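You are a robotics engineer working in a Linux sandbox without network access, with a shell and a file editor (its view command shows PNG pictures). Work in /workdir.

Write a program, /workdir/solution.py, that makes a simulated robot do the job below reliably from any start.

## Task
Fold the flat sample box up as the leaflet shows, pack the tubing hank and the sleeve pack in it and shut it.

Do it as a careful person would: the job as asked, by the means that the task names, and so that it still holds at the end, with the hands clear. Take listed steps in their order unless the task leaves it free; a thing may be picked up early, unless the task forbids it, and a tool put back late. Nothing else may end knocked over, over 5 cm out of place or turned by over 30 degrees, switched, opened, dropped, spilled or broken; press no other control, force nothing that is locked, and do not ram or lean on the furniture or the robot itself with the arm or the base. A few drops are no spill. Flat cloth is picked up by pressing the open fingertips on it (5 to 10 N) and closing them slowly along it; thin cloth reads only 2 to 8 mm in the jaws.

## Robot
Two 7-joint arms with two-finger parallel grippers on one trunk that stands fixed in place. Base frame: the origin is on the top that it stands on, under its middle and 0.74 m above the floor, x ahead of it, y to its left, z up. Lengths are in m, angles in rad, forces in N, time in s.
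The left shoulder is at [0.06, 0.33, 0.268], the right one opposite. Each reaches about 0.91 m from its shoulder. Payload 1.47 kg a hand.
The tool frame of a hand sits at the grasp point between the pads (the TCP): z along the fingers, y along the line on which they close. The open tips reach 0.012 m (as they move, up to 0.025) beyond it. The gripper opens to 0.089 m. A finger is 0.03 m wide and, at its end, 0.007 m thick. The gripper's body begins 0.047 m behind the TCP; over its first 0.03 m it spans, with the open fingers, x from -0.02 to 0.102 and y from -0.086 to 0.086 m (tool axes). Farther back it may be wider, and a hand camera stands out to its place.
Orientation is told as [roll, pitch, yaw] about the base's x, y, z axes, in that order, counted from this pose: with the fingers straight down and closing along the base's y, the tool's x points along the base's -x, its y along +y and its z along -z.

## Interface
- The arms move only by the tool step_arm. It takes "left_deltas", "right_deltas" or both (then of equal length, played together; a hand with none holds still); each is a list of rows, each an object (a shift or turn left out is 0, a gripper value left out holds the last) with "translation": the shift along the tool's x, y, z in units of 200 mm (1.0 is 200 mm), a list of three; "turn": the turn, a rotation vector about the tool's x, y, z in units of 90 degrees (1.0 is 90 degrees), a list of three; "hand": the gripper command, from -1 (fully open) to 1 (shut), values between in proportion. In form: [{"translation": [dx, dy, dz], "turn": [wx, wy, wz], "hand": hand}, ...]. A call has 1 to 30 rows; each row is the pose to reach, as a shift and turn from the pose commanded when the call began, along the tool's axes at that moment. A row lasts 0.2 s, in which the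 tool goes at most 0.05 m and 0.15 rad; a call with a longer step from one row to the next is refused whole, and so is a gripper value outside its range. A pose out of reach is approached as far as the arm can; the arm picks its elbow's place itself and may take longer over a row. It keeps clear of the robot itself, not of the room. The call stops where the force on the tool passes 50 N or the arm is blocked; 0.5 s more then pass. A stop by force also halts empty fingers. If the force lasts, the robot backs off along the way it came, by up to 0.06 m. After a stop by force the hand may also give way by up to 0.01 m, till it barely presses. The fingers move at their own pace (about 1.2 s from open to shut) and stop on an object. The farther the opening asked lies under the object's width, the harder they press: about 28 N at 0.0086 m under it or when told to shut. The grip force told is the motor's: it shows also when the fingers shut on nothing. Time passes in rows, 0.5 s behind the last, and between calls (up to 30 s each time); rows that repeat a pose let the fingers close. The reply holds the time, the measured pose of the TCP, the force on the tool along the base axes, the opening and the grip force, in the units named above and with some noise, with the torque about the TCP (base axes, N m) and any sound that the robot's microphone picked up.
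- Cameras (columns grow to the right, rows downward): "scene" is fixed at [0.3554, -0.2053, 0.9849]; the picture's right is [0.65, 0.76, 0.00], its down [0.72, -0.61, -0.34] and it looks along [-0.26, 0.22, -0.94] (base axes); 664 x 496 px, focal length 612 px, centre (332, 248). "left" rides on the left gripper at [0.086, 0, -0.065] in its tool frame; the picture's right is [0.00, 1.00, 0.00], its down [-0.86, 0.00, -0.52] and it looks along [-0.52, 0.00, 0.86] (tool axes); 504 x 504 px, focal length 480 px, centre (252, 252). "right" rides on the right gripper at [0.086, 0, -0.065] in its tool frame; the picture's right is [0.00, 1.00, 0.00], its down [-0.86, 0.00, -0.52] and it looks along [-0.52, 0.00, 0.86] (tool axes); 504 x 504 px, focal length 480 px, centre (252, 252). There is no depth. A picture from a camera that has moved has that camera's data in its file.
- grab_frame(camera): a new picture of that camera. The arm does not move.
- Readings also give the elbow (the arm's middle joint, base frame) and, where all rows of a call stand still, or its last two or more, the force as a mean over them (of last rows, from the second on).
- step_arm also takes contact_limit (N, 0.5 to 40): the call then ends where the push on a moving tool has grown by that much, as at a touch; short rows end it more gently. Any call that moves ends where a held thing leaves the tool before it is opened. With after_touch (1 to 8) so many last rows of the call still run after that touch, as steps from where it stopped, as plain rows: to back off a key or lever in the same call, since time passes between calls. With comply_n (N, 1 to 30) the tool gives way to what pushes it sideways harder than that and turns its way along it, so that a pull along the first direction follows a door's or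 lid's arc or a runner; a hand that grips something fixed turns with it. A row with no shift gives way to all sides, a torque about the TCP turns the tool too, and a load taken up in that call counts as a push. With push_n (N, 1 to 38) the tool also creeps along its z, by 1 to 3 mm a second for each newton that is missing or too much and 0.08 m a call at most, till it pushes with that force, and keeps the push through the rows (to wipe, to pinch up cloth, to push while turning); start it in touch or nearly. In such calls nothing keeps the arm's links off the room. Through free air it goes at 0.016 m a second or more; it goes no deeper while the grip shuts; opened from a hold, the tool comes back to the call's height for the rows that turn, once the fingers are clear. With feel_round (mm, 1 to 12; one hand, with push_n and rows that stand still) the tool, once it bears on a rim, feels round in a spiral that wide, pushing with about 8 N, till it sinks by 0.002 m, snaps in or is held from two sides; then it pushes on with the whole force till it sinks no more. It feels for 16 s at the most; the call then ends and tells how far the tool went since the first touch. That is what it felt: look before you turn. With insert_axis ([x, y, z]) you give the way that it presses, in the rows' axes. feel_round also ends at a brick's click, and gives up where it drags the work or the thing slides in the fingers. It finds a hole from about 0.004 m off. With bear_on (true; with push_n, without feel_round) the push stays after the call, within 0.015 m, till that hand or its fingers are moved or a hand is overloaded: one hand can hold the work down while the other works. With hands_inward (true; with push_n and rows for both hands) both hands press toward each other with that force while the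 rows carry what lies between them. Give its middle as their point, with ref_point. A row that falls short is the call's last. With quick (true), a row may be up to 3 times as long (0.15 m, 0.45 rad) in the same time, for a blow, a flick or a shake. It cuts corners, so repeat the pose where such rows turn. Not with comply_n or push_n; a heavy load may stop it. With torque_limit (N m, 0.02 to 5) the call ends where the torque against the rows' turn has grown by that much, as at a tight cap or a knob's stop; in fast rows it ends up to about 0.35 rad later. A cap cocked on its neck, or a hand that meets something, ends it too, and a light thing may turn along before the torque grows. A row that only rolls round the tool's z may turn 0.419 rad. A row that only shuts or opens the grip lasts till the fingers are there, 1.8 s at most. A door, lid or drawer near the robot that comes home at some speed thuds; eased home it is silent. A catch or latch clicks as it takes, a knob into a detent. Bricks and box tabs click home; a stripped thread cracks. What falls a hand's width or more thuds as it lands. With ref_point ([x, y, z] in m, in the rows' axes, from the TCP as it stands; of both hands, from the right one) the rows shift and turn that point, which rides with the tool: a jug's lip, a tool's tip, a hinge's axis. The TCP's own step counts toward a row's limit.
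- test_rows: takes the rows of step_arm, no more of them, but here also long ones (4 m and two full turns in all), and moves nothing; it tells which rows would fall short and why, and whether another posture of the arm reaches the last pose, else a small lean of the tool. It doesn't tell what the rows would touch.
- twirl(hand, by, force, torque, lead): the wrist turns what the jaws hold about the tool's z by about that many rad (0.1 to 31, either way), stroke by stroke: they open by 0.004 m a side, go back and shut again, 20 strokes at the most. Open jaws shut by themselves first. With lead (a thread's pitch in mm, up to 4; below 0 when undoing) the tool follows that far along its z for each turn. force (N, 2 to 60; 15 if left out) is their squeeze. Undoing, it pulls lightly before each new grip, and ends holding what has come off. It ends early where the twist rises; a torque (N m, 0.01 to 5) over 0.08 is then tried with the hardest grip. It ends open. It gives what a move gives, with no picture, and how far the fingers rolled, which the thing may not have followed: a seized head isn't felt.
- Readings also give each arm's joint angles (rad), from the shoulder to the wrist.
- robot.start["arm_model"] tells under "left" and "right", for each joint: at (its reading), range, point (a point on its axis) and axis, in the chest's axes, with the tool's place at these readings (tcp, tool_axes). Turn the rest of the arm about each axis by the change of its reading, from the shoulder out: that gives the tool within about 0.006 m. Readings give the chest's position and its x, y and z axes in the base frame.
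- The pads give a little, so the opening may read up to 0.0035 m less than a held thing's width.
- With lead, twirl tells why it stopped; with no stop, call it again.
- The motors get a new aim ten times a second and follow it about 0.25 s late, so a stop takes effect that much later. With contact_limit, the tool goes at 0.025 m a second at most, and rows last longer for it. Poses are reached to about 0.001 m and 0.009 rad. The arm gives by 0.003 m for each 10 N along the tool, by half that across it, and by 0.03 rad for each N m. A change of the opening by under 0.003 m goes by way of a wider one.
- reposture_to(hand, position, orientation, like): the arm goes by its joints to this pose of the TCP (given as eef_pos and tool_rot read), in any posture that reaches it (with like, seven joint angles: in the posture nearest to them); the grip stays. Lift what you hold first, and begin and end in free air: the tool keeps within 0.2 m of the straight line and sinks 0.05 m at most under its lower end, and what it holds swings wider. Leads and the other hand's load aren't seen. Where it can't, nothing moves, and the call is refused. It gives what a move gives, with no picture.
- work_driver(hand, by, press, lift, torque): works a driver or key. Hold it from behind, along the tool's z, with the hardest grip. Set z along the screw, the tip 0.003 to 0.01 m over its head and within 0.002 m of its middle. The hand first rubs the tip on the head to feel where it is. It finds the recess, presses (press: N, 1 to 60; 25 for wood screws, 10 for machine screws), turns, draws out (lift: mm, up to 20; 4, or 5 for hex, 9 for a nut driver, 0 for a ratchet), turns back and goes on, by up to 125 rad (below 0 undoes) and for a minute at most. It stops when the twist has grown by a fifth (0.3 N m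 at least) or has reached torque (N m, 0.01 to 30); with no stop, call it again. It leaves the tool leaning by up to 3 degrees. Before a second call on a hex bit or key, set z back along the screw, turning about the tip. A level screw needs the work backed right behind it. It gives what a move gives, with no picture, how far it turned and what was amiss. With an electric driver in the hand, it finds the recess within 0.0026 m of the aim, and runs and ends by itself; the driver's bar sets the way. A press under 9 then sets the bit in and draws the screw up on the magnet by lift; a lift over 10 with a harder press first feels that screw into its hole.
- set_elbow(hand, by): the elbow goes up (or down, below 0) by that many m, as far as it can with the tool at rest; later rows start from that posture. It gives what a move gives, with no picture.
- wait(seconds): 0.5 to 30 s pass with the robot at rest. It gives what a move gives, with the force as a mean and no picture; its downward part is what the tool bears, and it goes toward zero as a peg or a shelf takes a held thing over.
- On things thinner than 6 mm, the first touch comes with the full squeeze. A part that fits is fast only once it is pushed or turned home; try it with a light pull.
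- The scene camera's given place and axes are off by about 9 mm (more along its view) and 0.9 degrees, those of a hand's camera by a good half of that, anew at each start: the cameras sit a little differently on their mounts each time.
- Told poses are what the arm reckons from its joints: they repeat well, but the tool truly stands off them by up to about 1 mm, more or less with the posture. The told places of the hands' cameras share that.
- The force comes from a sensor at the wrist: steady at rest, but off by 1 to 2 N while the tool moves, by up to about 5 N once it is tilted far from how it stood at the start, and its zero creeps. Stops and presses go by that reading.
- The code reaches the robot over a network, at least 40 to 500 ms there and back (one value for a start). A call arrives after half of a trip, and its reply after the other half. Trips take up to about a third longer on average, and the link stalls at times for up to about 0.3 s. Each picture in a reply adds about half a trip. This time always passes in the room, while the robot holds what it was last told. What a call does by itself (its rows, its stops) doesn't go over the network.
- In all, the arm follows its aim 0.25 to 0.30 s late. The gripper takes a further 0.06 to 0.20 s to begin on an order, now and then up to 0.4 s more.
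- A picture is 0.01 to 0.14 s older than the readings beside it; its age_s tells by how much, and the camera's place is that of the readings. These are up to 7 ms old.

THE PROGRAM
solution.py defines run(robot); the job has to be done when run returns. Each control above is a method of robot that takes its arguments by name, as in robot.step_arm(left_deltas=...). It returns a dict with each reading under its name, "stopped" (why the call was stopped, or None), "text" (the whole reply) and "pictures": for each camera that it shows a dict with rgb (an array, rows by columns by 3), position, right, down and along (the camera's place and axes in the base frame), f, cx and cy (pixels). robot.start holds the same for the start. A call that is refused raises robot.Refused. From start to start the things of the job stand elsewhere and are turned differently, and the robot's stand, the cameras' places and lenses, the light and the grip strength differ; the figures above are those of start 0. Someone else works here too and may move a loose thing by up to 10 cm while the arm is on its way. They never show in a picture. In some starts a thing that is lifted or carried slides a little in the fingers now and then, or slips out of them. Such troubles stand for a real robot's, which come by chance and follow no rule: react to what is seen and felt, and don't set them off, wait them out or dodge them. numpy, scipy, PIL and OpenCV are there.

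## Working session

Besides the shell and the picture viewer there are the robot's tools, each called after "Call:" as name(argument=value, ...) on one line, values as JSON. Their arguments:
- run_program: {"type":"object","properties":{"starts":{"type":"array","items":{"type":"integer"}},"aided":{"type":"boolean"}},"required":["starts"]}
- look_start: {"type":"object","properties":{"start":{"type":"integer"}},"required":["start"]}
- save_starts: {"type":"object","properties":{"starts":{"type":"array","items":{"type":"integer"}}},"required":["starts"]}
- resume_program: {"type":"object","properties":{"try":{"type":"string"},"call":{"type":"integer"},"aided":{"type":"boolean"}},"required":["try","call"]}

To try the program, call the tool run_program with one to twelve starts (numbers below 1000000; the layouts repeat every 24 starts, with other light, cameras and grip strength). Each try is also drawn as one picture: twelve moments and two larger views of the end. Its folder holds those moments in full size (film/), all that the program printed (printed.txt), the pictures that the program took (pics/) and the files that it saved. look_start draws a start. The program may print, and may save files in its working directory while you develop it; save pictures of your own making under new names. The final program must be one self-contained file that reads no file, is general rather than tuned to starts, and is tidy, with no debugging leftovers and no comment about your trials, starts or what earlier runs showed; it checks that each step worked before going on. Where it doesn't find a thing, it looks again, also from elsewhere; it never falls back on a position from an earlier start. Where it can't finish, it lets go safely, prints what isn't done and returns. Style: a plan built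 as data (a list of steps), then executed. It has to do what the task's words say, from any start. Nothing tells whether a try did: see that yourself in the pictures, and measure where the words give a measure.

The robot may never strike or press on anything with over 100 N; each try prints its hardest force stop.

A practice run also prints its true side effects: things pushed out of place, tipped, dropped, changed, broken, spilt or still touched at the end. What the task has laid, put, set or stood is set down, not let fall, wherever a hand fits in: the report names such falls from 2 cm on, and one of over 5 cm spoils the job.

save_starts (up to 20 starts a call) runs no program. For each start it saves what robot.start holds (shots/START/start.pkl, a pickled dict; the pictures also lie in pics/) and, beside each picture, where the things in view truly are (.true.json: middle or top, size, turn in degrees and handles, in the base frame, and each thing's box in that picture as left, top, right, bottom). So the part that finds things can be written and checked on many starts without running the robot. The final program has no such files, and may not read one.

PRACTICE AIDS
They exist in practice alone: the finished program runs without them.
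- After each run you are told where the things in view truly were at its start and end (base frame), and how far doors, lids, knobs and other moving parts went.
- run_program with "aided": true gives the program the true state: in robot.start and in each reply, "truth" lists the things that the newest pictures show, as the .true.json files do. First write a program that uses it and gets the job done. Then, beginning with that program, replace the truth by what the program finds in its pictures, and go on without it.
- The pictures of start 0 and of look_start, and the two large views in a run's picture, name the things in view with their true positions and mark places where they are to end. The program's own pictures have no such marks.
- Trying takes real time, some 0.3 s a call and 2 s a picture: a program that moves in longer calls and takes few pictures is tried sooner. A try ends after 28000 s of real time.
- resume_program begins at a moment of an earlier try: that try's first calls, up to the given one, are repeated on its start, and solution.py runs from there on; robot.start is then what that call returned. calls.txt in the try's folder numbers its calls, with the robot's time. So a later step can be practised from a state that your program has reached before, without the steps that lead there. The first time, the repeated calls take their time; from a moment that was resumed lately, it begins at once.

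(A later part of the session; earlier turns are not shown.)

View /workdir/pics/m0.png

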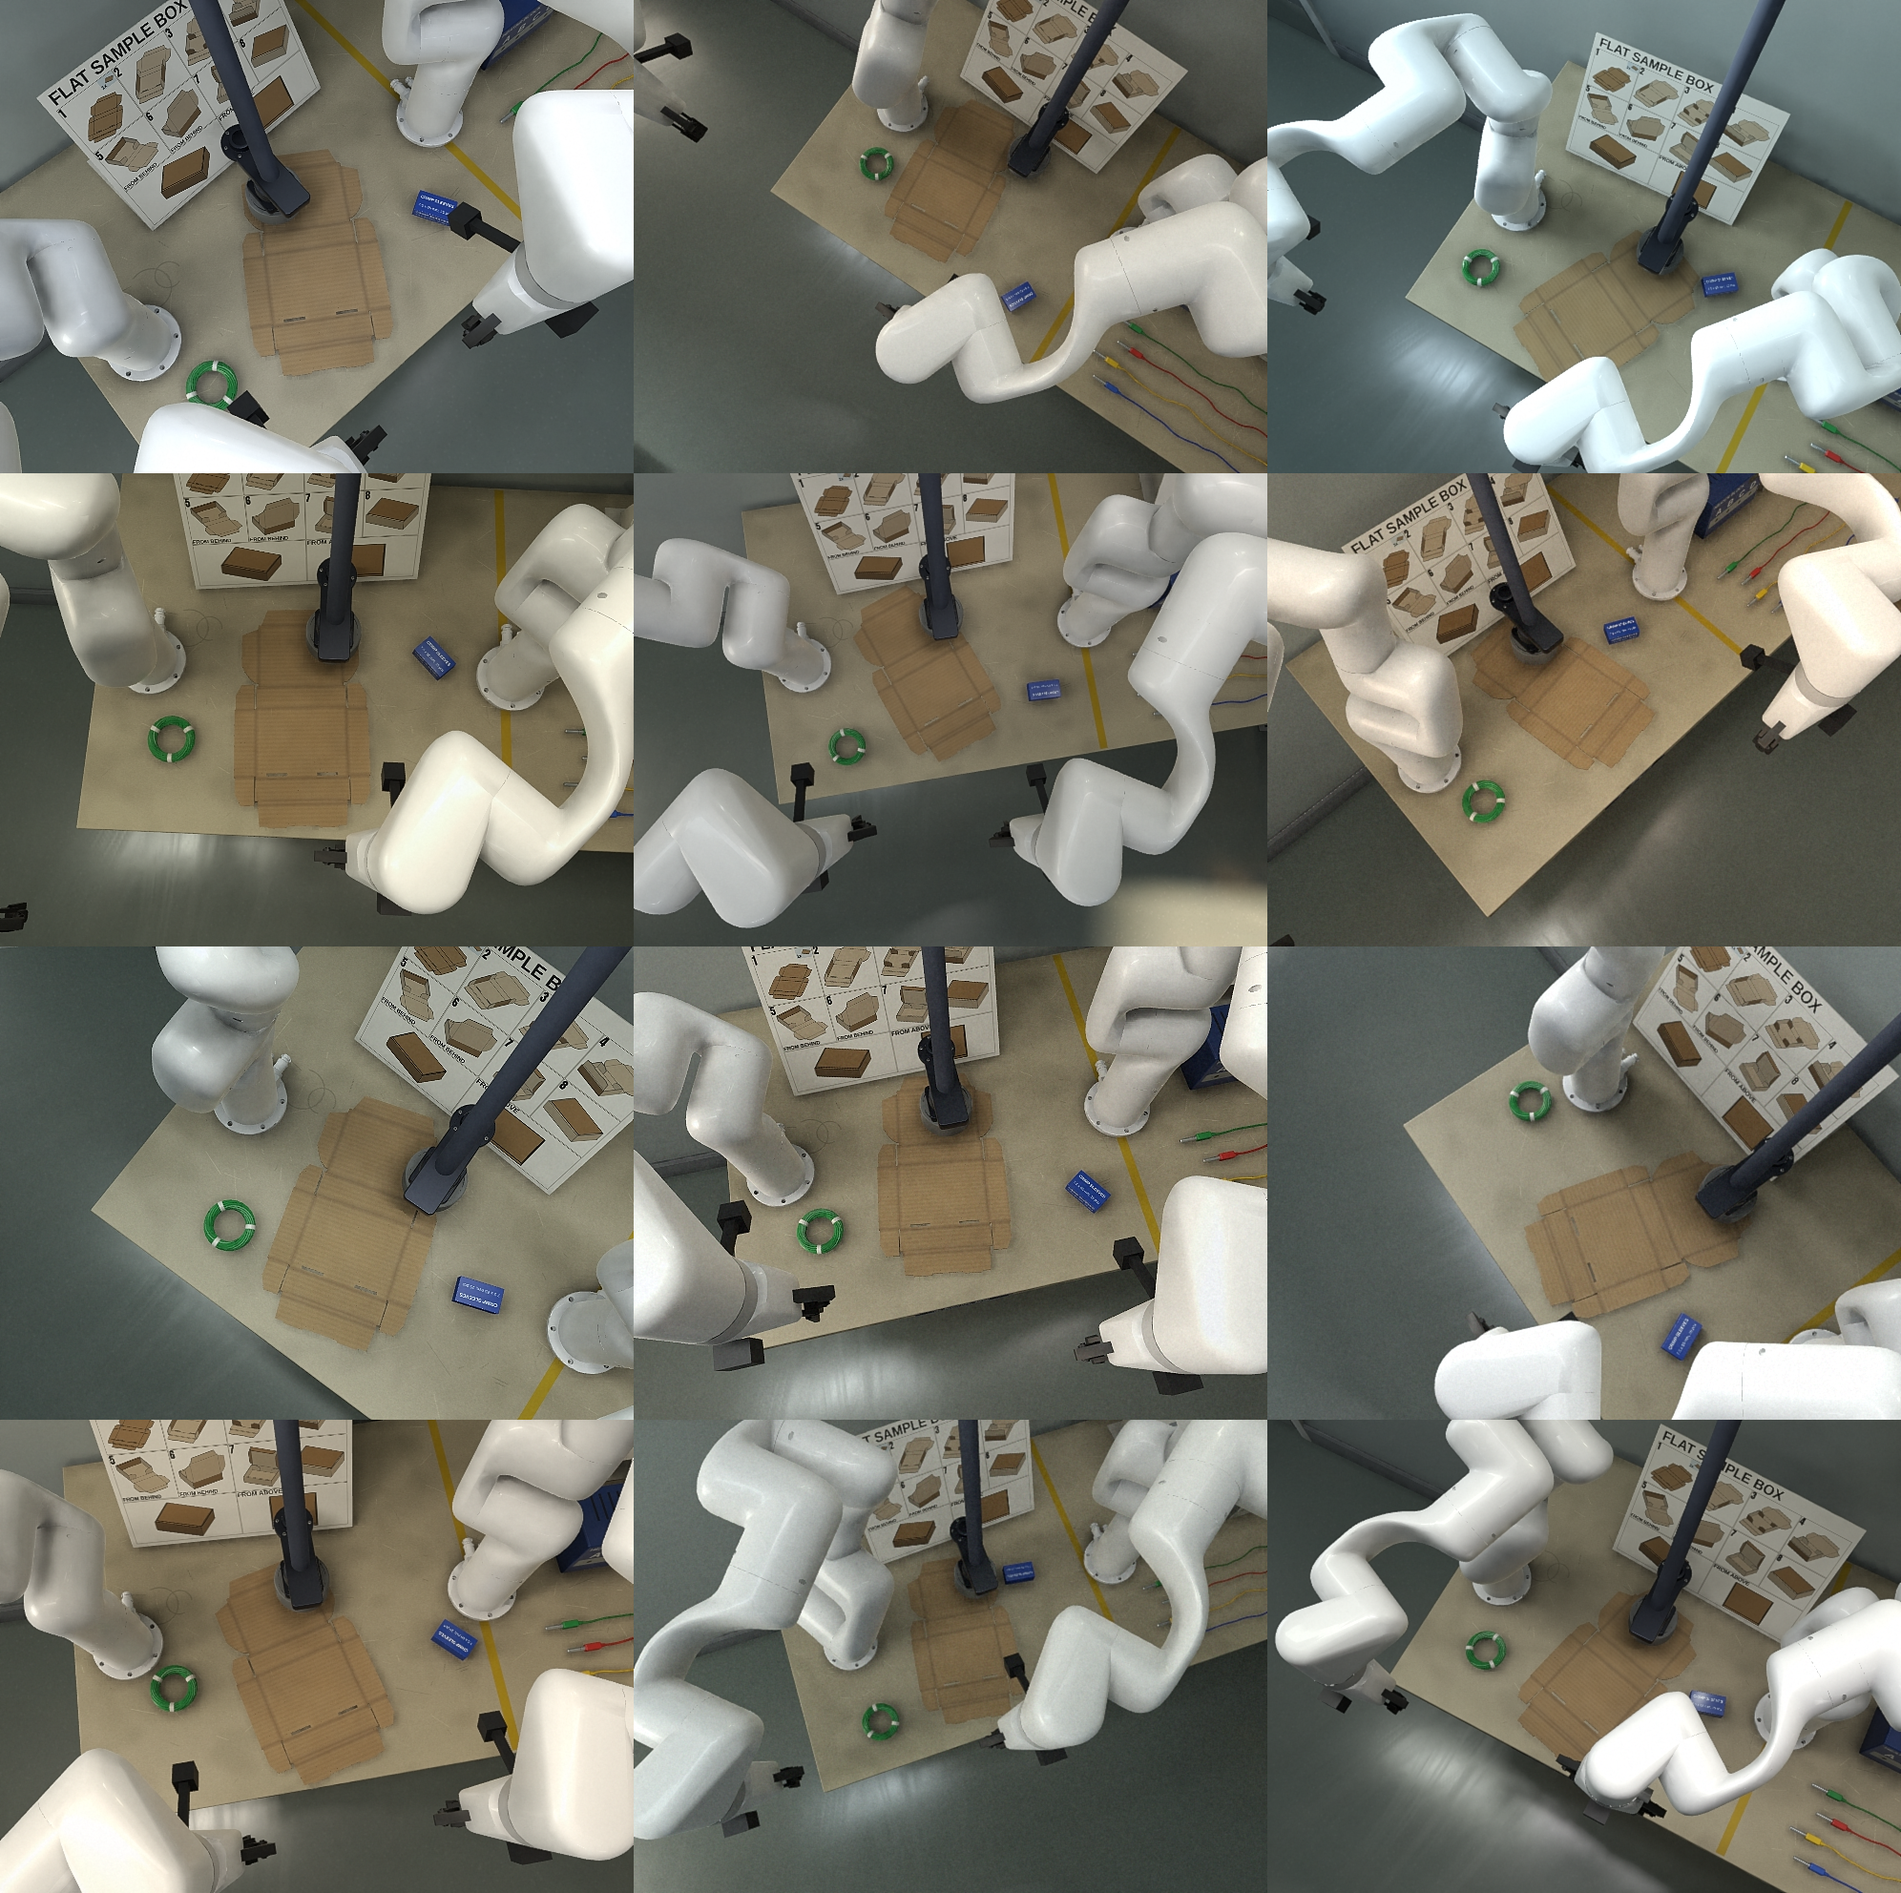

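View /workdir/pics/leaf0.png

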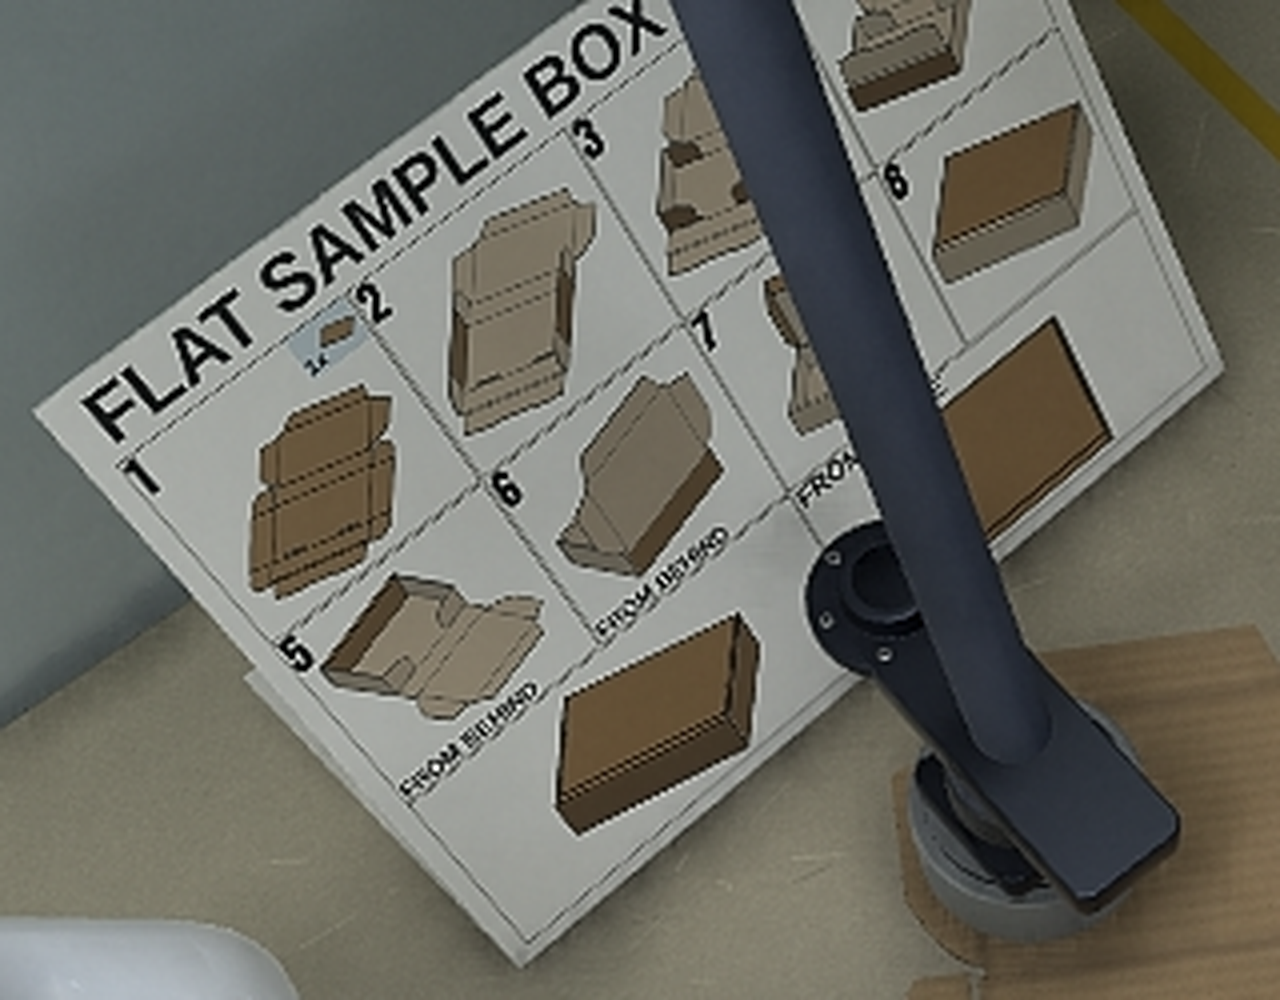

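View /workdir/pics/box0.png

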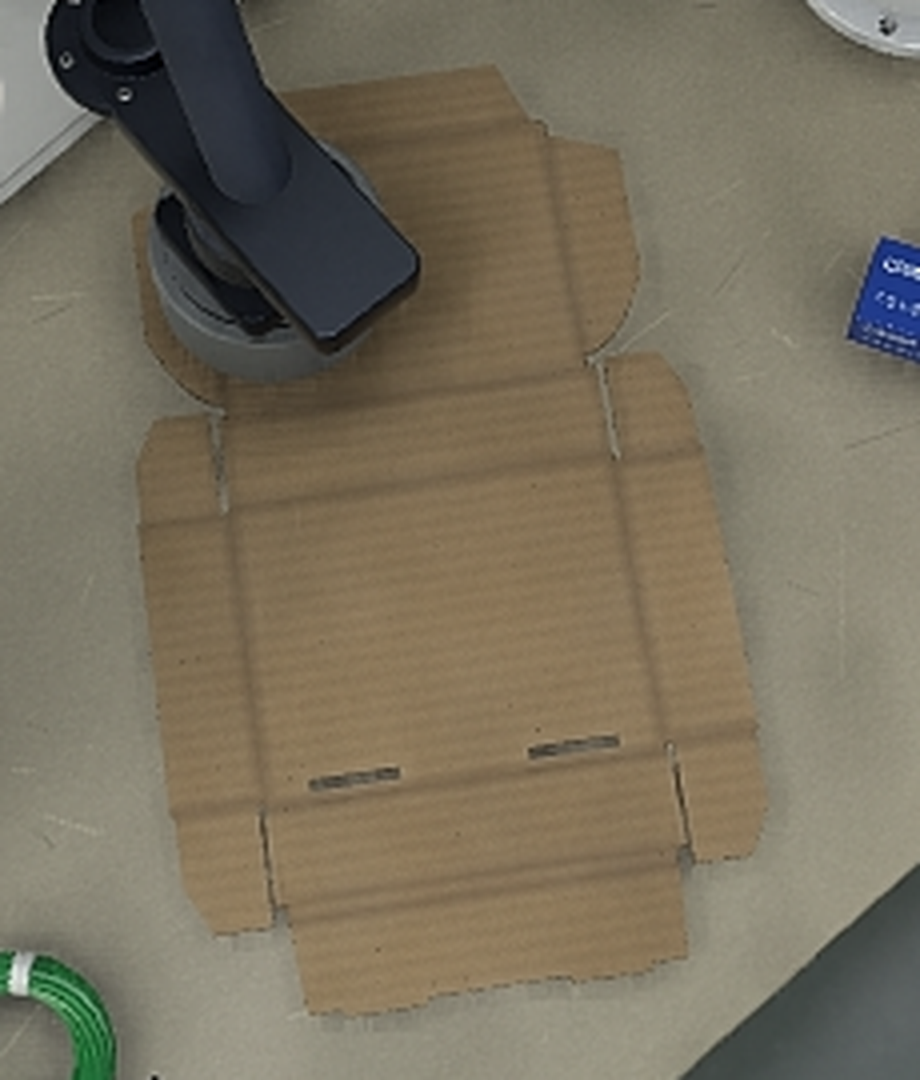

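View /workdir/pics/m1.png

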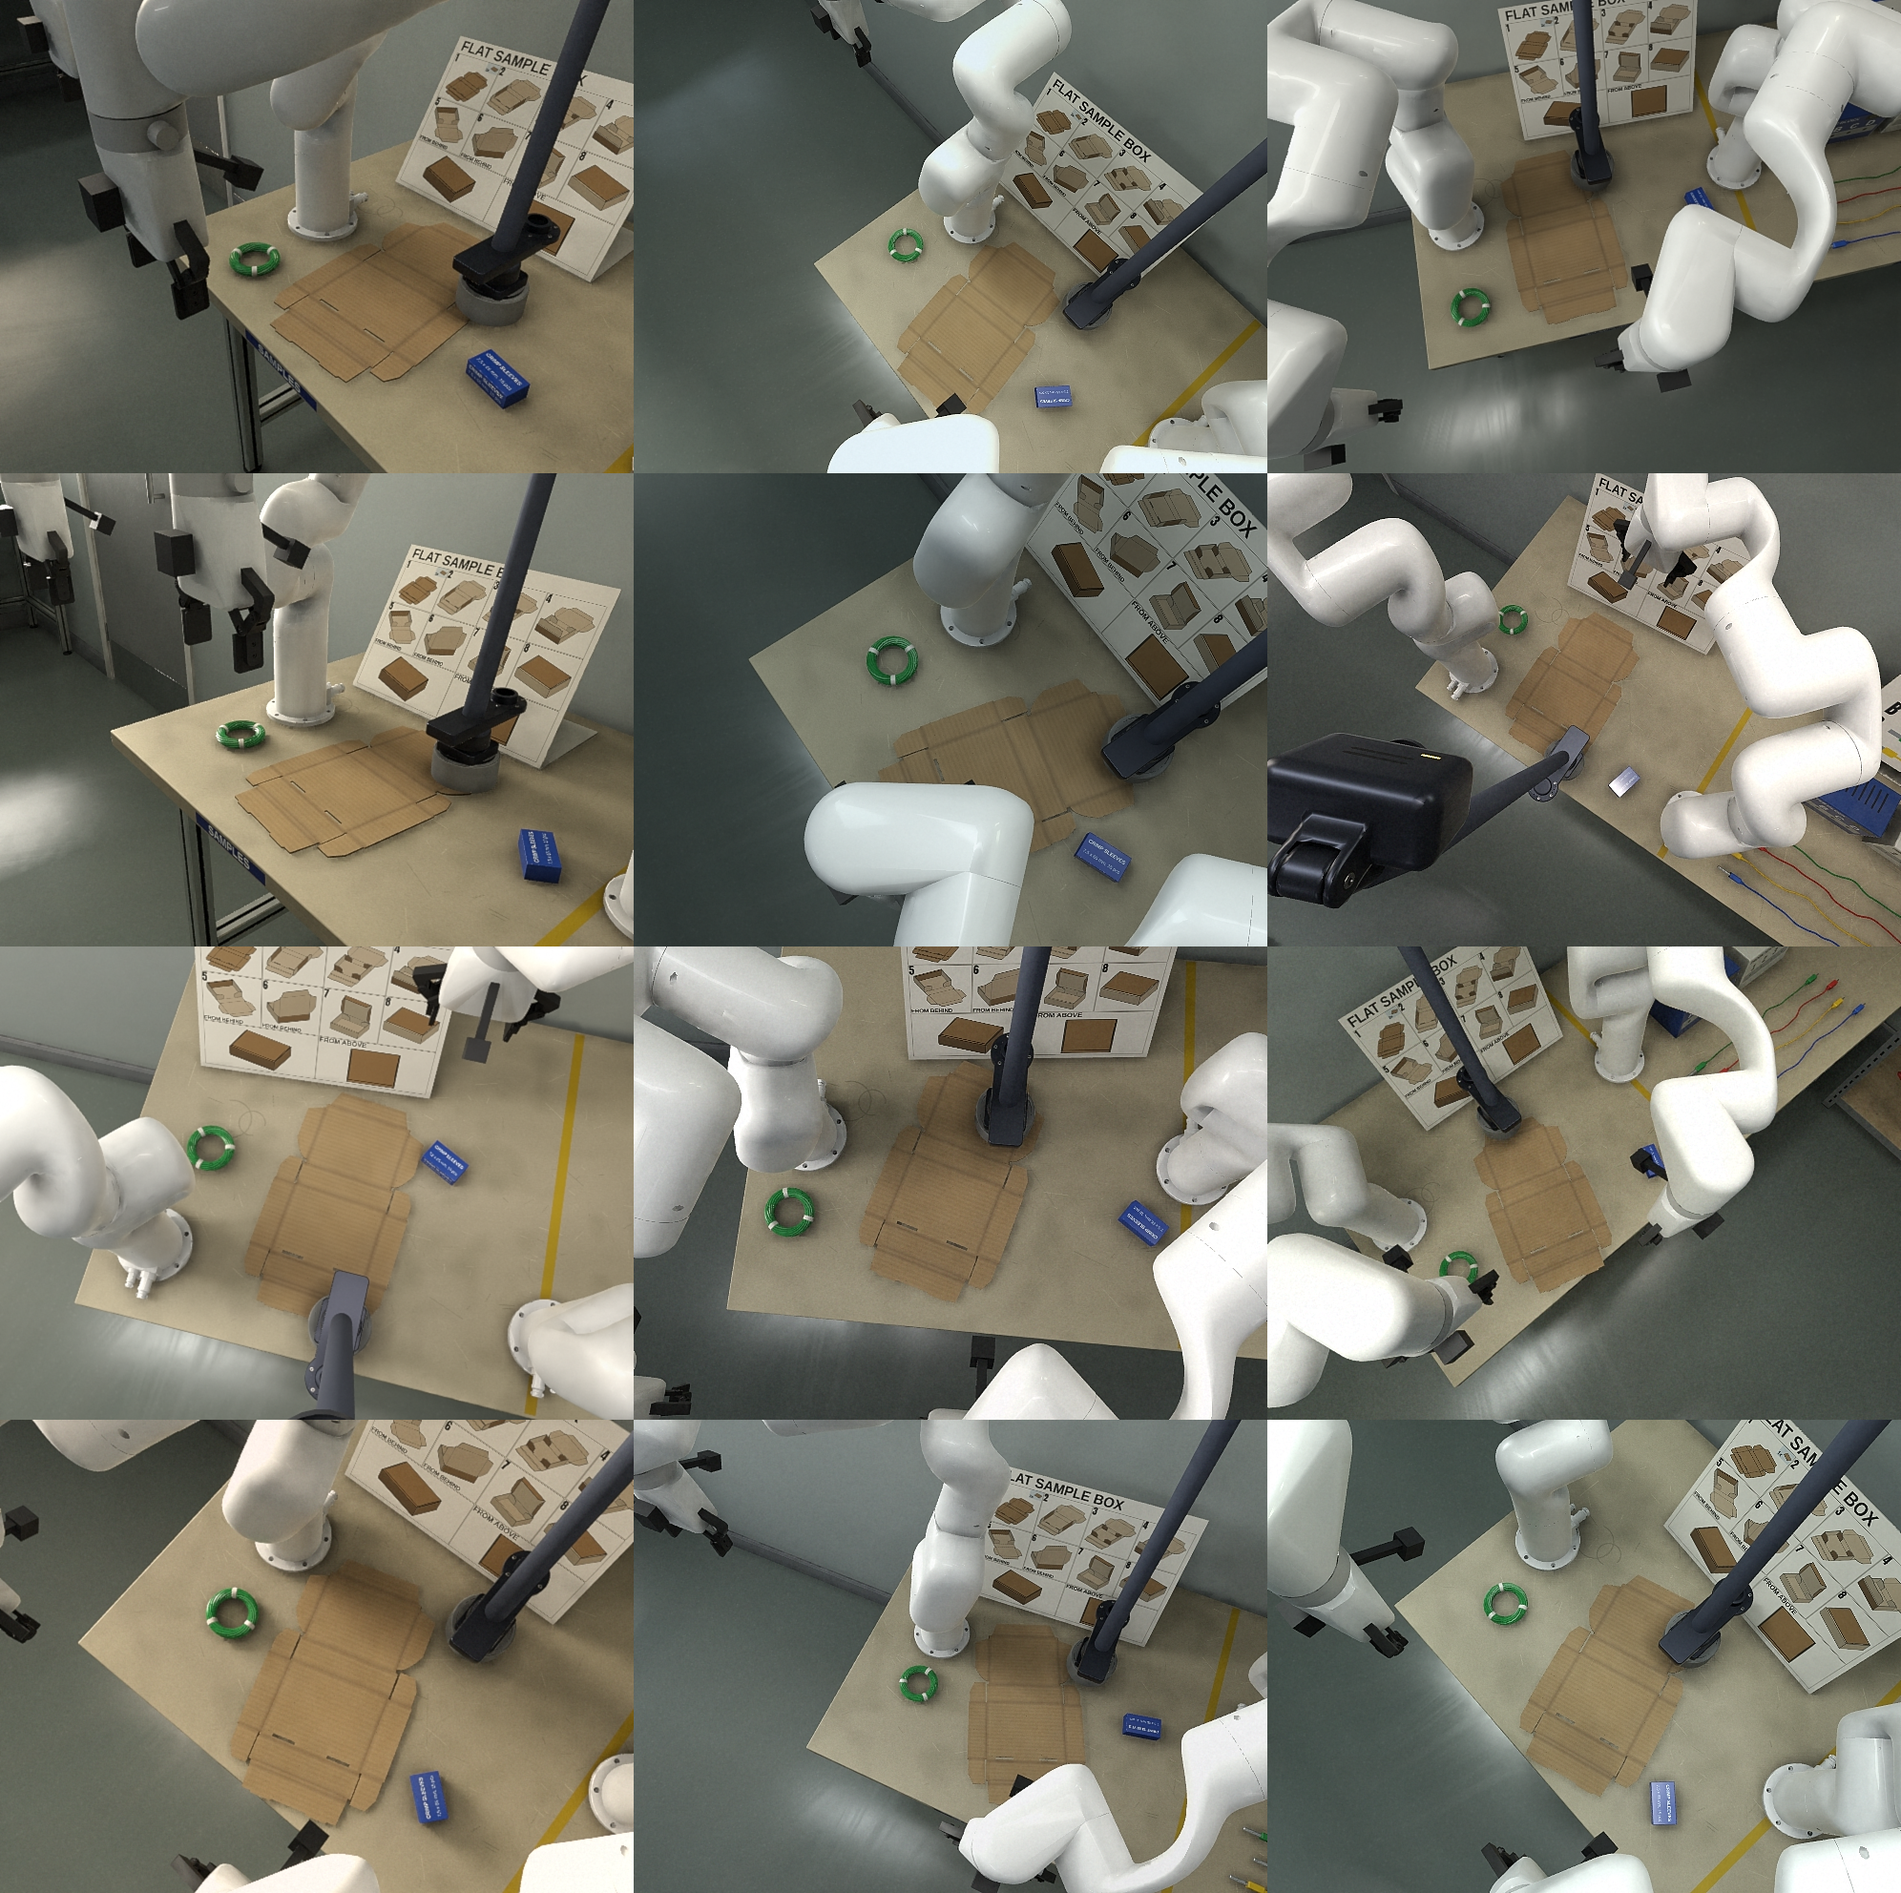

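```bash
cd /workdir; python3 -c "
import json,pickle
import numpy as np
for s in range(24):
    d=pickle.load(open(f'shots/{s}/start.pkl','rb'))
    print(s,d['left_eef_pos'],d['left_tool_rot'],d['right_eef_pos'],d['right_tool_rot'],d['chest position'],d['arm_model']['left']['point'][0],d['arm_model']['right']['point'][0], d['pictures']['scene']['f'], d['pictures']['left']['f'])
for s in [20,16]:
  for x in json.load(open(f'shots/{s}/pics/000_scene.true.json'))['things']: print(x)
"; python3 -m pip list 2>/dev/null; python3 -c "import cv2,scipy,numpy;print(cv2.__version__,scipy.__version__,numpy.__version__)"; python3 -c "import matplotlib"; python3 -c "import mujoco"; which gcc g++
```

```text
0 [0.3895, 0.0476, 0.3332] [0.0, -0.001, 0.002] [0.3942, -0.2433, 0.3417] [0.0, -0.004, -0.002] [-0.0001, -0.0001, 0.2679] [0.06, 0.33, 0.0] [0.06, -0.33, 0.0] 611.6 480.0
1 [0.4618, 0.0302, 0.2605] [0.0, -0.002, 0.0] [0.3955, -0.5176, 0.3353] [0.0, 0.0, 0.0] [0.0, -0.0001, 0.2681] [0.06, 0.33, 0.0] [0.06, -0.33, 0.0] 447.3 480.0
2 [0.4631, 0.0074, 0.3355] [0.0, -0.001, 0.0] [0.4716, -0.4711, 0.3398] [0.0, 0.0, 0.0] [-0.0001, -0.0001, 0.2681] [0.06, 0.33, 0.0] [0.06, -0.33, 0.0] 681.4 480.0
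3 [0.3862, 0.0639, 0.2874] [0.0, 0.0, 0.0] [0.4798, -0.4465, 0.2375] [-0.002, -0.002, -0.002] [-0.0002, 0.0, 0.268] [0.06, 0.33, 0.0] [0.06, -0.33, 0.0] 616.7 480.0
4 [0.4539, 0.0899, 0.2532] [0.0, 0.0, 0.0] [0.396, -0.2385, 0.315] [0.0, -0.002, -0.002] [-0.0, -0.0001, 0.268] [0.06, 0.33, 0.0] [0.06, -0.33, 0.0] 458.5 480.0
5 [0.4949, 0.0949, 0.2982] [0.0, -0.002, 0.0] [0.2655, -0.6739, 0.2672] [0.0, 0.0, 0.0] [0.0001, -0.0001, 0.268] [0.06, 0.33, 0.0] [0.06, -0.33, 0.0] 573.0 480.0
6 [0.4499, 0.1093, 0.2773] [0.0, -0.002, 0.002] [0.2814, -0.664, 0.2614] [0.0, 0.002, 0.0] [-0.0, -0.0, 0.2681] [0.06, 0.33, 0.0] [0.06, -0.33, 0.0] 681.4 480.0
7 [0.482, 0.1275, 0.2752] [0.0, 0.0, 0.0] [0.3712, -0.277, 0.3414] [-0.002, -0.002, -0.004] [-0.0, 0.0001, 0.268] [0.06, 0.33, 0.0] [0.06, -0.33, 0.0] 561.8 480.0
8 [0.4615, 0.0329, 0.2446] [0.0, 0.0, 0.0] [0.1238, -0.7252, 0.2761] [0.001, -0.002, 0.0] [0.0, 0.0001, 0.2679] [0.06, 0.33, 0.0] [0.06, -0.33, 0.0] 614.3 480.0
9 [0.4278, 0.1749, 0.2491] [0.004, 0.0, -0.004] [0.427, -0.1781, 0.2619] [0.0, -0.003, 0.004] [0.0001, -0.0, 0.2681] [0.06, 0.33, 0.0] [0.06, -0.33, 0.0] 577.4 480.0
10 [0.3874, -0.0597, 0.2986] [0.0, -0.002, 0.0] [0.3381, -0.4825, 0.2996] [0.002, 0.001, -0.002] [-0.0001, -0.0001, 0.2679] [0.06, 0.33, 0.0] [0.06, -0.33, 0.0] 477.4 480.0
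11 [0.3831, 0.0797, 0.2896] [0.0, 0.002, 0.0] [0.4182, -0.3319, 0.2687] [0.0, 0.0, 0.0] [-0.0001, 0.0, 0.268] [0.06, 0.33, 0.0] [0.06, -0.33, 0.0] 681.4 480.0
12 [0.4579, -0.0629, 0.2358] [0.0, 0.0, 0.0] [0.3943, -0.4386, 0.2776] [0.0, 0.0, 0.0] [-0.0001, -0.0002, 0.2681] [0.06, 0.33, 0.0] [0.06, -0.33, 0.0] 624.3 480.0
13 [0.4624, -0.0222, 0.3207] [0.0, 0.0, 0.0] [0.068, -0.7303, 0.2526] [0.0, 0.0, -0.004] [0.0001, 0.0001, 0.2681] [0.06, 0.33, 0.0] [0.06, -0.33, 0.0] 484.1 480.0
14 [0.4625, -0.0207, 0.3188] [0.0, 0.0, 0.0] [0.454, -0.4528, 0.282] [0.0, 0.0, 0.0] [0.0, 0.0, 0.2678] [0.06, 0.33, 0.0] [0.06, -0.33, 0.0] 507.1 480.0
15 [0.389, -0.0447, 0.2928] [0.0, 0.0, 0.0] [0.4281, -0.4557, 0.2682] [0.007, -0.005, -0.007] [0.0001, -0.0001, 0.2678] [0.06, 0.33, 0.0] [0.06, -0.33, 0.0] 653.8 480.0
16 [0.3884, -0.0499, 0.2842] [0.0, 0.0, 0.0] [0.198, -0.7051, 0.2873] [0.005, 0.0, -0.002] [0.0001, -0.0001, 0.268] [0.06, 0.33, 0.0] [0.06, -0.33, 0.0] 681.4 480.0
17 [0.186, 0.7102, 0.3418] [0.0, 0.0, 0.0] [0.3881, 0.057, 0.3186] [0.0, -0.002, 0.002] [0.0, -0.0001, 0.2679] [0.06, 0.33, 0.0] [0.06, -0.33, 0.0] 448.5 480.0
18 [0.256, 0.6794, 0.2631] [0.0, 0.0, 0.0] [0.3855, -0.0695, 0.339] [0.0, 0.0, -0.002] [0.0002, -0.0001, 0.268] [0.06, 0.33, 0.0] [0.06, -0.33, 0.0] 647.6 480.0
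19 [0.4624, -0.0251, 0.2997] [0.0, -0.002, 0.0] [0.4669, -0.4319, 0.2423] [0.0, 0.0, 0.0] [0.0001, -0.0001, 0.2678] [0.06, 0.33, 0.0] [0.06, -0.33, 0.0] 666.9 480.0
20 [0.4568, 0.0737, 0.2645] [0.0, 0.0, -0.002] [0.3681, -0.2796, 0.3319] [0.0, 0.0, 0.0] [0.0001, 0.0, 0.2678] [0.06, 0.33, 0.0] [0.06, -0.33, 0.0] 466.8 480.0
21 [0.4908, -0.0145, 0.3005] [0.0, 0.0, 0.001] [0.4316, -0.4773, 0.2435] [0.0, -0.002, 0.0] [0.0, -0.0, 0.268] [0.06, 0.33, 0.0] [0.06, -0.33, 0.0] 681.4 480.0
22 [0.4591, -0.0595, 0.2115] [0.0, 0.0, 0.0] [0.2096, -0.7015, 0.3398] [0.0, 0.0, 0.0] [-0.0001, -0.0001, 0.268] [0.06, 0.33, 0.0] [0.06, -0.33, 0.0] 519.7 480.0
23 [0.4446, 0.1288, 0.2835] [0.0, 0.0, 0.0] [0.3816, -0.262, 0.3368] [0.0, -0.002, 0.0] [0.0001, -0.0001, 0.2681] [0.06, 0.33, 0.0] [0.06, -0.33, 0.0] 572.5 480.0
{'name': 'flat sample box', 'centre': [0.262, -0.065, 0.002], 'size': [0.163, 0.128, 0.003], 'yaw': 73.0, 'tilt': 0, 'foot_top_z': [0.0, 0.003], 'box': [247, 245, 340, 328]}
{'name': 'tubing hank', 'centre': [0.229, -0.285, 0.009], 'size': [0.084, 0.084, 0.017], 'yaw': 44.0, 'tilt': 0, 'foot_top_z': [0.0, 0.017], 'box': [180, 319, 221, 353]}
{'name': 'flat sample box inside', 'top': [0.26, -0.065, 0.003], 'size': [0.136, 0.091], 'yaw': 73.0}
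{'name': 'sleeve pack', 'centre': [0.313, 0.204, 0.013], 'size': [0.07, 0.04, 0.025], 'yaw': 161.0, 'tilt': 0, 'foot_top_z': [0.0, 0.025], 'box': [388, 207, 417, 244]}
{'name': 'flat sample box right front ear', 'centre': [0.372, 0.006, 0.002], 'handles': [[0.388, -0.003, 0.002]], 'moves': 'turns', 'axis': [-0.29, -0.96, 0.0], 'pivot': [0.349, 0.014, 0.002], 'now': -0.0, 'shut_open': [90.0, 0.0], 'box': [341, 290, 361, 317]}
{'name': 'flat sample box right side', 'centre': [0.291, 0.031, 0.002], 'moves': 'turns', 'axis': [0.96, -0.29, 0.0], 'pivot': [0.285, 0.012, 0.002], 'now': 0.0, 'shut_open': [90.0, 0.0], 'box': [318, 240, 356, 296]}
{'name': 'flat sample box inner wall', 'centre': [0.385, -0.103, 0.002], 'handles': [[0.396, -0.106, 0.002]], 'moves': 'turns', 'axis': [-0.29, -0.96, 0.0], 'pivot': [0.367, -0.097, 0.002], 'now': 0.0, 'shut_open': [90.0, 0.0], 'box': [278, 318, 353, 364]}
{'name': 'flat sample box wall top', 'centre': [0.364, -0.097, 0.002], 'moves': 'turns', 'axis': [-0.29, -0.96, 0.0], 'pivot': [0.36, -0.096, 0.002], 'now': -0.0, 'shut_open': [90.0, 0.0], 'box': [277, 315, 347, 347]}
{'name': 'flat sample box front wall', 'centre': [0.342, -0.09, 0.002], 'moves': 'turns', 'axis': [-0.29, -0.96, 0.0], 'pivot': [0.323, -0.084, 0.002], 'now': -0.0, 'shut_open': [90.0, 0.0], 'box': [269, 298, 348, 346]}
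{'name': 'flat sample box left front ear', 'centre': [0.313, -0.187, 0.002], 'handles': [[0.333, -0.184, 0.002]], 'moves': 'turns', 'axis': [-0.29, -0.96, 0.0], 'pivot': [0.29, -0.181, 0.002], 'now': -0.0, 'shut_open': [90.0, 0.0], 'box': [252, 327, 275, 354]}
{'name': 'flat sample box right back ear', 'centre': [0.212, 0.055, 0.002], 'handles': [[0.195, 0.056, 0.002]], 'moves': 'turns', 'axis': [0.29, 0.96, 0.0], 'pivot': [0.233, 0.05, 0.002], 'now': 0.0, 'shut_open': [90.0, 0.0], 'box': [311, 224, 333, 246]}
{'name': 'flat sample box left side', 'centre': [0.232, -0.162, 0.002], 'moves': 'turns', 'axis': [-0.96, 0.29, 0.0], 'pivot': [0.238, -0.143, 0.002], 'now': 0.0, 'shut_open': [90.0, 0.0], 'box': [231, 275, 268, 334]}
{'name': 'flat sample box back wall', 'centre': [0.181, -0.041, 0.002], 'moves': 'turns', 'axis': [0.29, 0.96, 0.0], 'pivot': [0.2, -0.047, 0.002], 'now': -0.0, 'shut_open': [90.0, 0.0], 'box': [242, 230, 317, 273]}
{'name': 'flat sample box right lid wing', 'centre': [0.13, 0.07, 0.002], 'handles': [[0.125, 0.081, 0.002]], 'moves': 'turns', 'axis': [0.96, -0.29, 0.0], 'pivot': [0.129, 0.055, 0.002], 'now': 0.0, 'shut_open': [90.0, 0.0], 'box': [290, 188, 314, 228]}
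{'name': 'flat sample box left back ear', 'centre': [0.153, -0.138, 0.002], 'handles': [[0.14, -0.125, 0.002]], 'moves': 'turns', 'axis': [0.29, 0.96, 0.0], 'pivot': [0.174, -0.145, 0.002], 'now': 0.0, 'shut_open': [90.0, 0.0], 'box': [228, 256, 247, 281]}
{'name': 'flat sample box lid', 'centre': [0.106, -0.018, 0.002], 'moves': 'turns', 'axis': [0.29, 0.96, 0.0], 'pivot': [0.163, -0.035, 0.002], 'now': -0.0, 'shut_open': [90.0, 0.0], 'box': [226, 186, 308, 256]}
{'name': 'flat sample box', 'centre': [0.22, -0.092, 0.002], 'size': [0.163, 0.128, 0.003], 'yaw': 75.0, 'tilt': 0, 'foot_top_z': [0.0, 0.003], 'box': [307, 261, 429, 366]}
{'name': 'tubing hank', 'centre': [0.225, -0.339, 0.009], 'size': [0.084, 0.084, 0.017], 'yaw': 159.0, 'tilt': 0, 'foot_top_z': [0.0, 0.017], 'box': [244, 170, 298, 223]}
{'name': 'flat sample box inside', 'top': [0.219, -0.091, 0.003], 'size': [0.136, 0.091], 'yaw': 75.0}
{'name': 'sleeve pack', 'centre': [0.143, 0.097, 0.013], 'size': [0.07, 0.04, 0.025], 'yaw': 112.0, 'tilt': 0, 'foot_top_z': [0.0, 0.025], 'box': [461, 376, 522, 429]}
{'name': 'flat sample box right front ear', 'centre': [0.328, -0.016, 0.002], 'handles': [[0.345, -0.024, 0.002]], 'moves': 'turns', 'axis': [-0.25, -0.97, 0.0], 'pivot': [0.305, -0.009, 0.002], 'now': -0.0, 'shut_open': [90.0, 0.0]}
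{'name': 'flat sample box inner wall', 'centre': [0.345, -0.125, 0.002], 'handles': [[0.356, -0.127, 0.002]], 'moves': 'turns', 'axis': [-0.25, -0.97, 0.0], 'pivot': [0.327, -0.12, 0.002], 'now': 0.0, 'shut_open': [90.0, 0.0], 'box': [256, 302, 287, 325]}
{'name': 'flat sample box wall top', 'centre': [0.323, -0.119, 0.002], 'moves': 'turns', 'axis': [-0.25, -0.97, 0.0], 'pivot': [0.32, -0.118, 0.002], 'now': -0.0, 'shut_open': [90.0, 0.0], 'box': [279, 301, 292, 325]}
{'name': 'flat sample box front wall', 'centre': [0.301, -0.113, 0.002], 'moves': 'turns', 'axis': [-0.25, -0.97, 0.0], 'pivot': [0.282, -0.108, 0.002], 'now': -0.0, 'shut_open': [90.0, 0.0], 'box': [282, 290, 321, 326]}
{'name': 'flat sample box right side', 'centre': [0.246, 0.006, 0.002], 'moves': 'turns', 'axis': [0.97, -0.25, 0.0], 'pivot': [0.241, -0.013, 0.002], 'now': 0.0, 'shut_open': [90.0, 0.0], 'box': [414, 364, 438, 399]}
{'name': 'flat sample box left front ear', 'centre': [0.277, -0.211, 0.002], 'handles': [[0.296, -0.208, 0.002]], 'moves': 'turns', 'axis': [-0.25, -0.97, 0.0], 'pivot': [0.253, -0.206, 0.002], 'now': -0.0, 'shut_open': [90.0, 0.0], 'box': [272, 267, 309, 299]}
{'name': 'flat sample box right back ear', 'centre': [0.166, 0.027, 0.002], 'handles': [[0.149, 0.027, 0.002]], 'moves': 'turns', 'axis': [0.25, 0.97, 0.0], 'pivot': [0.187, 0.022, 0.002], 'now': 0.0, 'shut_open': [90.0, 0.0], 'box': [428, 355, 464, 388]}
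{'name': 'flat sample box left side', 'centre': [0.195, -0.19, 0.002], 'moves': 'turns', 'axis': [-0.97, 0.25, 0.0], 'pivot': [0.2, -0.171, 0.002], 'now': 0.0, 'shut_open': [90.0, 0.0], 'box': [300, 238, 386, 289]}
{'name': 'flat sample box back wall', 'centre': [0.139, -0.071, 0.002], 'moves': 'turns', 'axis': [0.25, 0.97, 0.0], 'pivot': [0.158, -0.076, 0.002], 'now': -0.0, 'shut_open': [90.0, 0.0], 'box': [388, 252, 455, 363]}
{'name': 'flat sample box left back ear', 'centre': [0.114, -0.168, 0.002], 'handles': [[0.101, -0.156, 0.002]], 'moves': 'turns', 'axis': [0.25, 0.97, 0.0], 'pivot': [0.136, -0.175, 0.002], 'now': 0.0, 'shut_open': [90.0, 0.0], 'box': [377, 234, 413, 260]}
{'name': 'flat sample box right lid wing', 'centre': [0.084, 0.038, 0.002], 'handles': [[0.078, 0.049, 0.002]], 'moves': 'turns', 'axis': [0.97, -0.25, 0.0], 'pivot': [0.083, 0.024, 0.002], 'now': 0.0, 'shut_open': [90.0, 0.0], 'box': [457, 325, 524, 361]}
{'name': 'flat sample box lid', 'centre': [0.063, -0.051, 0.002], 'moves': 'turns', 'axis': [0.25, 0.97, 0.0], 'pivot': [0.121, -0.066, 0.002], 'now': -0.0, 'shut_open': [90.0, 0.0], 'box': [413, 229, 520, 351]}
4.12.0 1.16.1 2.3.5Traceback (most recent call last):
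  File "<string>", line 1, in <module>
    import matplotlib
ModuleNotFoundError: No module named 'matplotlib'
which: no gcc in (/usr/local/sbin:/usr/local/bin:/usr/sbin:/usr/bin:/sbin:/bin)
which: no g++ in (/usr/local/sbin:/usr/local/bin:/usr/sbin:/usr/bin:/sbin:/bin)
```

```bash
mkdir -p /workdir/dev; cd /workdir; cat > dev/base.py <<'EOF'
import numpy as np, cv2, math, json
from scipy.spatial.transform import Rotation as Rot, Slerp

R0 = np.diag([-1.0, 1.0, -1.0])
def unit(v):
    v = np.asarray(v, float); return v / np.linalg.norm(v)
def rpy_to_R(a):
    return Rot.from_euler('xyz', a).as_matrix() @ R0
def R_to_rpy(R):
    return Rot.from_matrix(R @ R0.T).as_euler('xyz')
def frame_zx(z, x):
    z = unit(z); x = np.asarray(x, float); x = unit(x - z * (x @ z))
    return np.column_stack([x, np.cross(z, x), z])
CAM_P = np.array([0.086, 0, -0.065])
CAM_R = np.column_stack([[0, 1, 0], [-0.855, 0, -0.5186], [-0.5186, 0, 0.855]])
def look_pose(eye, target, down):
    a = unit(np.asarray(target, float) - eye); d = np.asarray(down, float); d = unit(d - a * (d @ a))
    C = np.column_stack([np.cross(d, a), d, a])
    R = C @ np.linalg.inv(CAM_R)
    R = Rot.from_matrix(R).as_matrix()
    return np.asarray(eye) - R @ CAM_P, R

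class Bot:
    def __init__(s, robot):
        s.r = robot; s.last = robot.start; s.cmd = {}
        for h in ('left', 'right'): s.sync(h)
    def pose(s, h):
        return np.array(s.last[h + '_eef_pos']), rpy_to_R(s.last[h + '_tool_rot'])
    def sync(s, h): s.cmd[h] = s.pose(h)
    def interp(s, a, b, v=0.045, w=0.14):
        rv = Rot.from_matrix(a[1].T @ b[1]).as_rotvec()
        n = max(1, math.ceil(np.linalg.norm(b[0] - a[0]) / v), math.ceil(np.linalg.norm(rv) / w))
        return [(a[0] + (b[0] - a[0]) * k / n, a[1] @ Rot.from_rotvec(rv * k / n).as_matrix()) for k in range(1, n + 1)]
    def rows(s, h, poses, g=None):
        p0, R = s.cmd[h]; out = []
        for p, Q in poses:
            row = {'translation': list(map(float, R.T @ (p - p0) / 0.2)), 'turn': list(map(float, Rot.from_matrix(R.T @ Q).as_rotvec() / (math.pi / 2)))}
            if g is not None: row['hand'] = g
            out.append(row)
        return out
    def go(s, h, p, R=None, g=None, v=0.045, **kw):
        R = s.cmd[h][1] if R is None else R
        poses = s.interp(s.cmd[h], (np.asarray(p, float), R), v)
        for i in range(0, len(poses), 15):
            ch = poses[i:i + 15]
            s.last = s.r.step_arm(**{h + '_deltas': s.rows(h, ch, g)}, **kw)
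            s.cmd[h] = ch[-1]
            if s.last['stopped']:
                print('stopped', s.last['stopped']); s.sync(h); break
        q, Q = s.pose(h)
        print(h, 'err', np.round(q - p, 4), round(np.linalg.norm(Rot.from_matrix(Q.T @ R).as_rotvec()), 3), s.last[h + '_force'], s.last[h + '_joint angles'])
        if np.linalg.norm(q - s.cmd[h][0]) > 0.01: s.sync(h)
        return s.last
EOF
cat > dev/e1.py <<'EOF'
def run(robot):
    b = Bot(robot)
    print([m for m in dir(robot) if not m.startswith('_')])
    b.go('left', [0.35, 0.3, 0.33])
    print(b.last['text']); print(b.last.keys(), b.last['pictures'].keys())
    # leaflet
    for eye, tg in [([0.12, -0.12, 0.36], [-0.2, -0.12, 0.15]), ([0.04, -0.17, 0.30], [-0.2, -0.13, 0.17]),([0.04, -0.13, 0.25], [-0.2, -0.1, 0.1])]:
        p, R = look_pose(np.array(eye), tg, [0, 0, -1])
        print(p, R_to_rpy(R))
        try:
            r = robot.reposture_to(hand='right', position=list(p), orientation=list(R_to_rpy(R)))
            b.last = r; b.sync('right'); print(r['text'])
        except robot.Refused as e:
            print('refused', e)
        robot.grab_frame(camera='right')
    robot.grab_frame(camera='scene')
EOF
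cat dev/base.py dev/e1.py > solution.py; python3 - <<'EOF'
import json,numpy as np
# leaflet corners by triangulation is not possible; print post/leaflet rough rays
c=json.load(open('/workdir/shots/0/pics/000_scene.json'))
def ray(u,v,z):
    d=np.array(c['along'])+np.array(c['right'])*(u-c['cx'])/c['f']+np.array(c['down'])*(v-c['cy'])/c['f']
    p=np.array(c['position']);return p+d*(z-p[2])/d[2]
print(ray(160,241,0),ray(336,92,0),ray(38,103,0.25))
EOF
```

```text
[-0.11246588 -0.1958927   0.        ] [-0.14464298  0.2279899   0.        ] [-0.27229293 -0.21029767  0.25      ]
```

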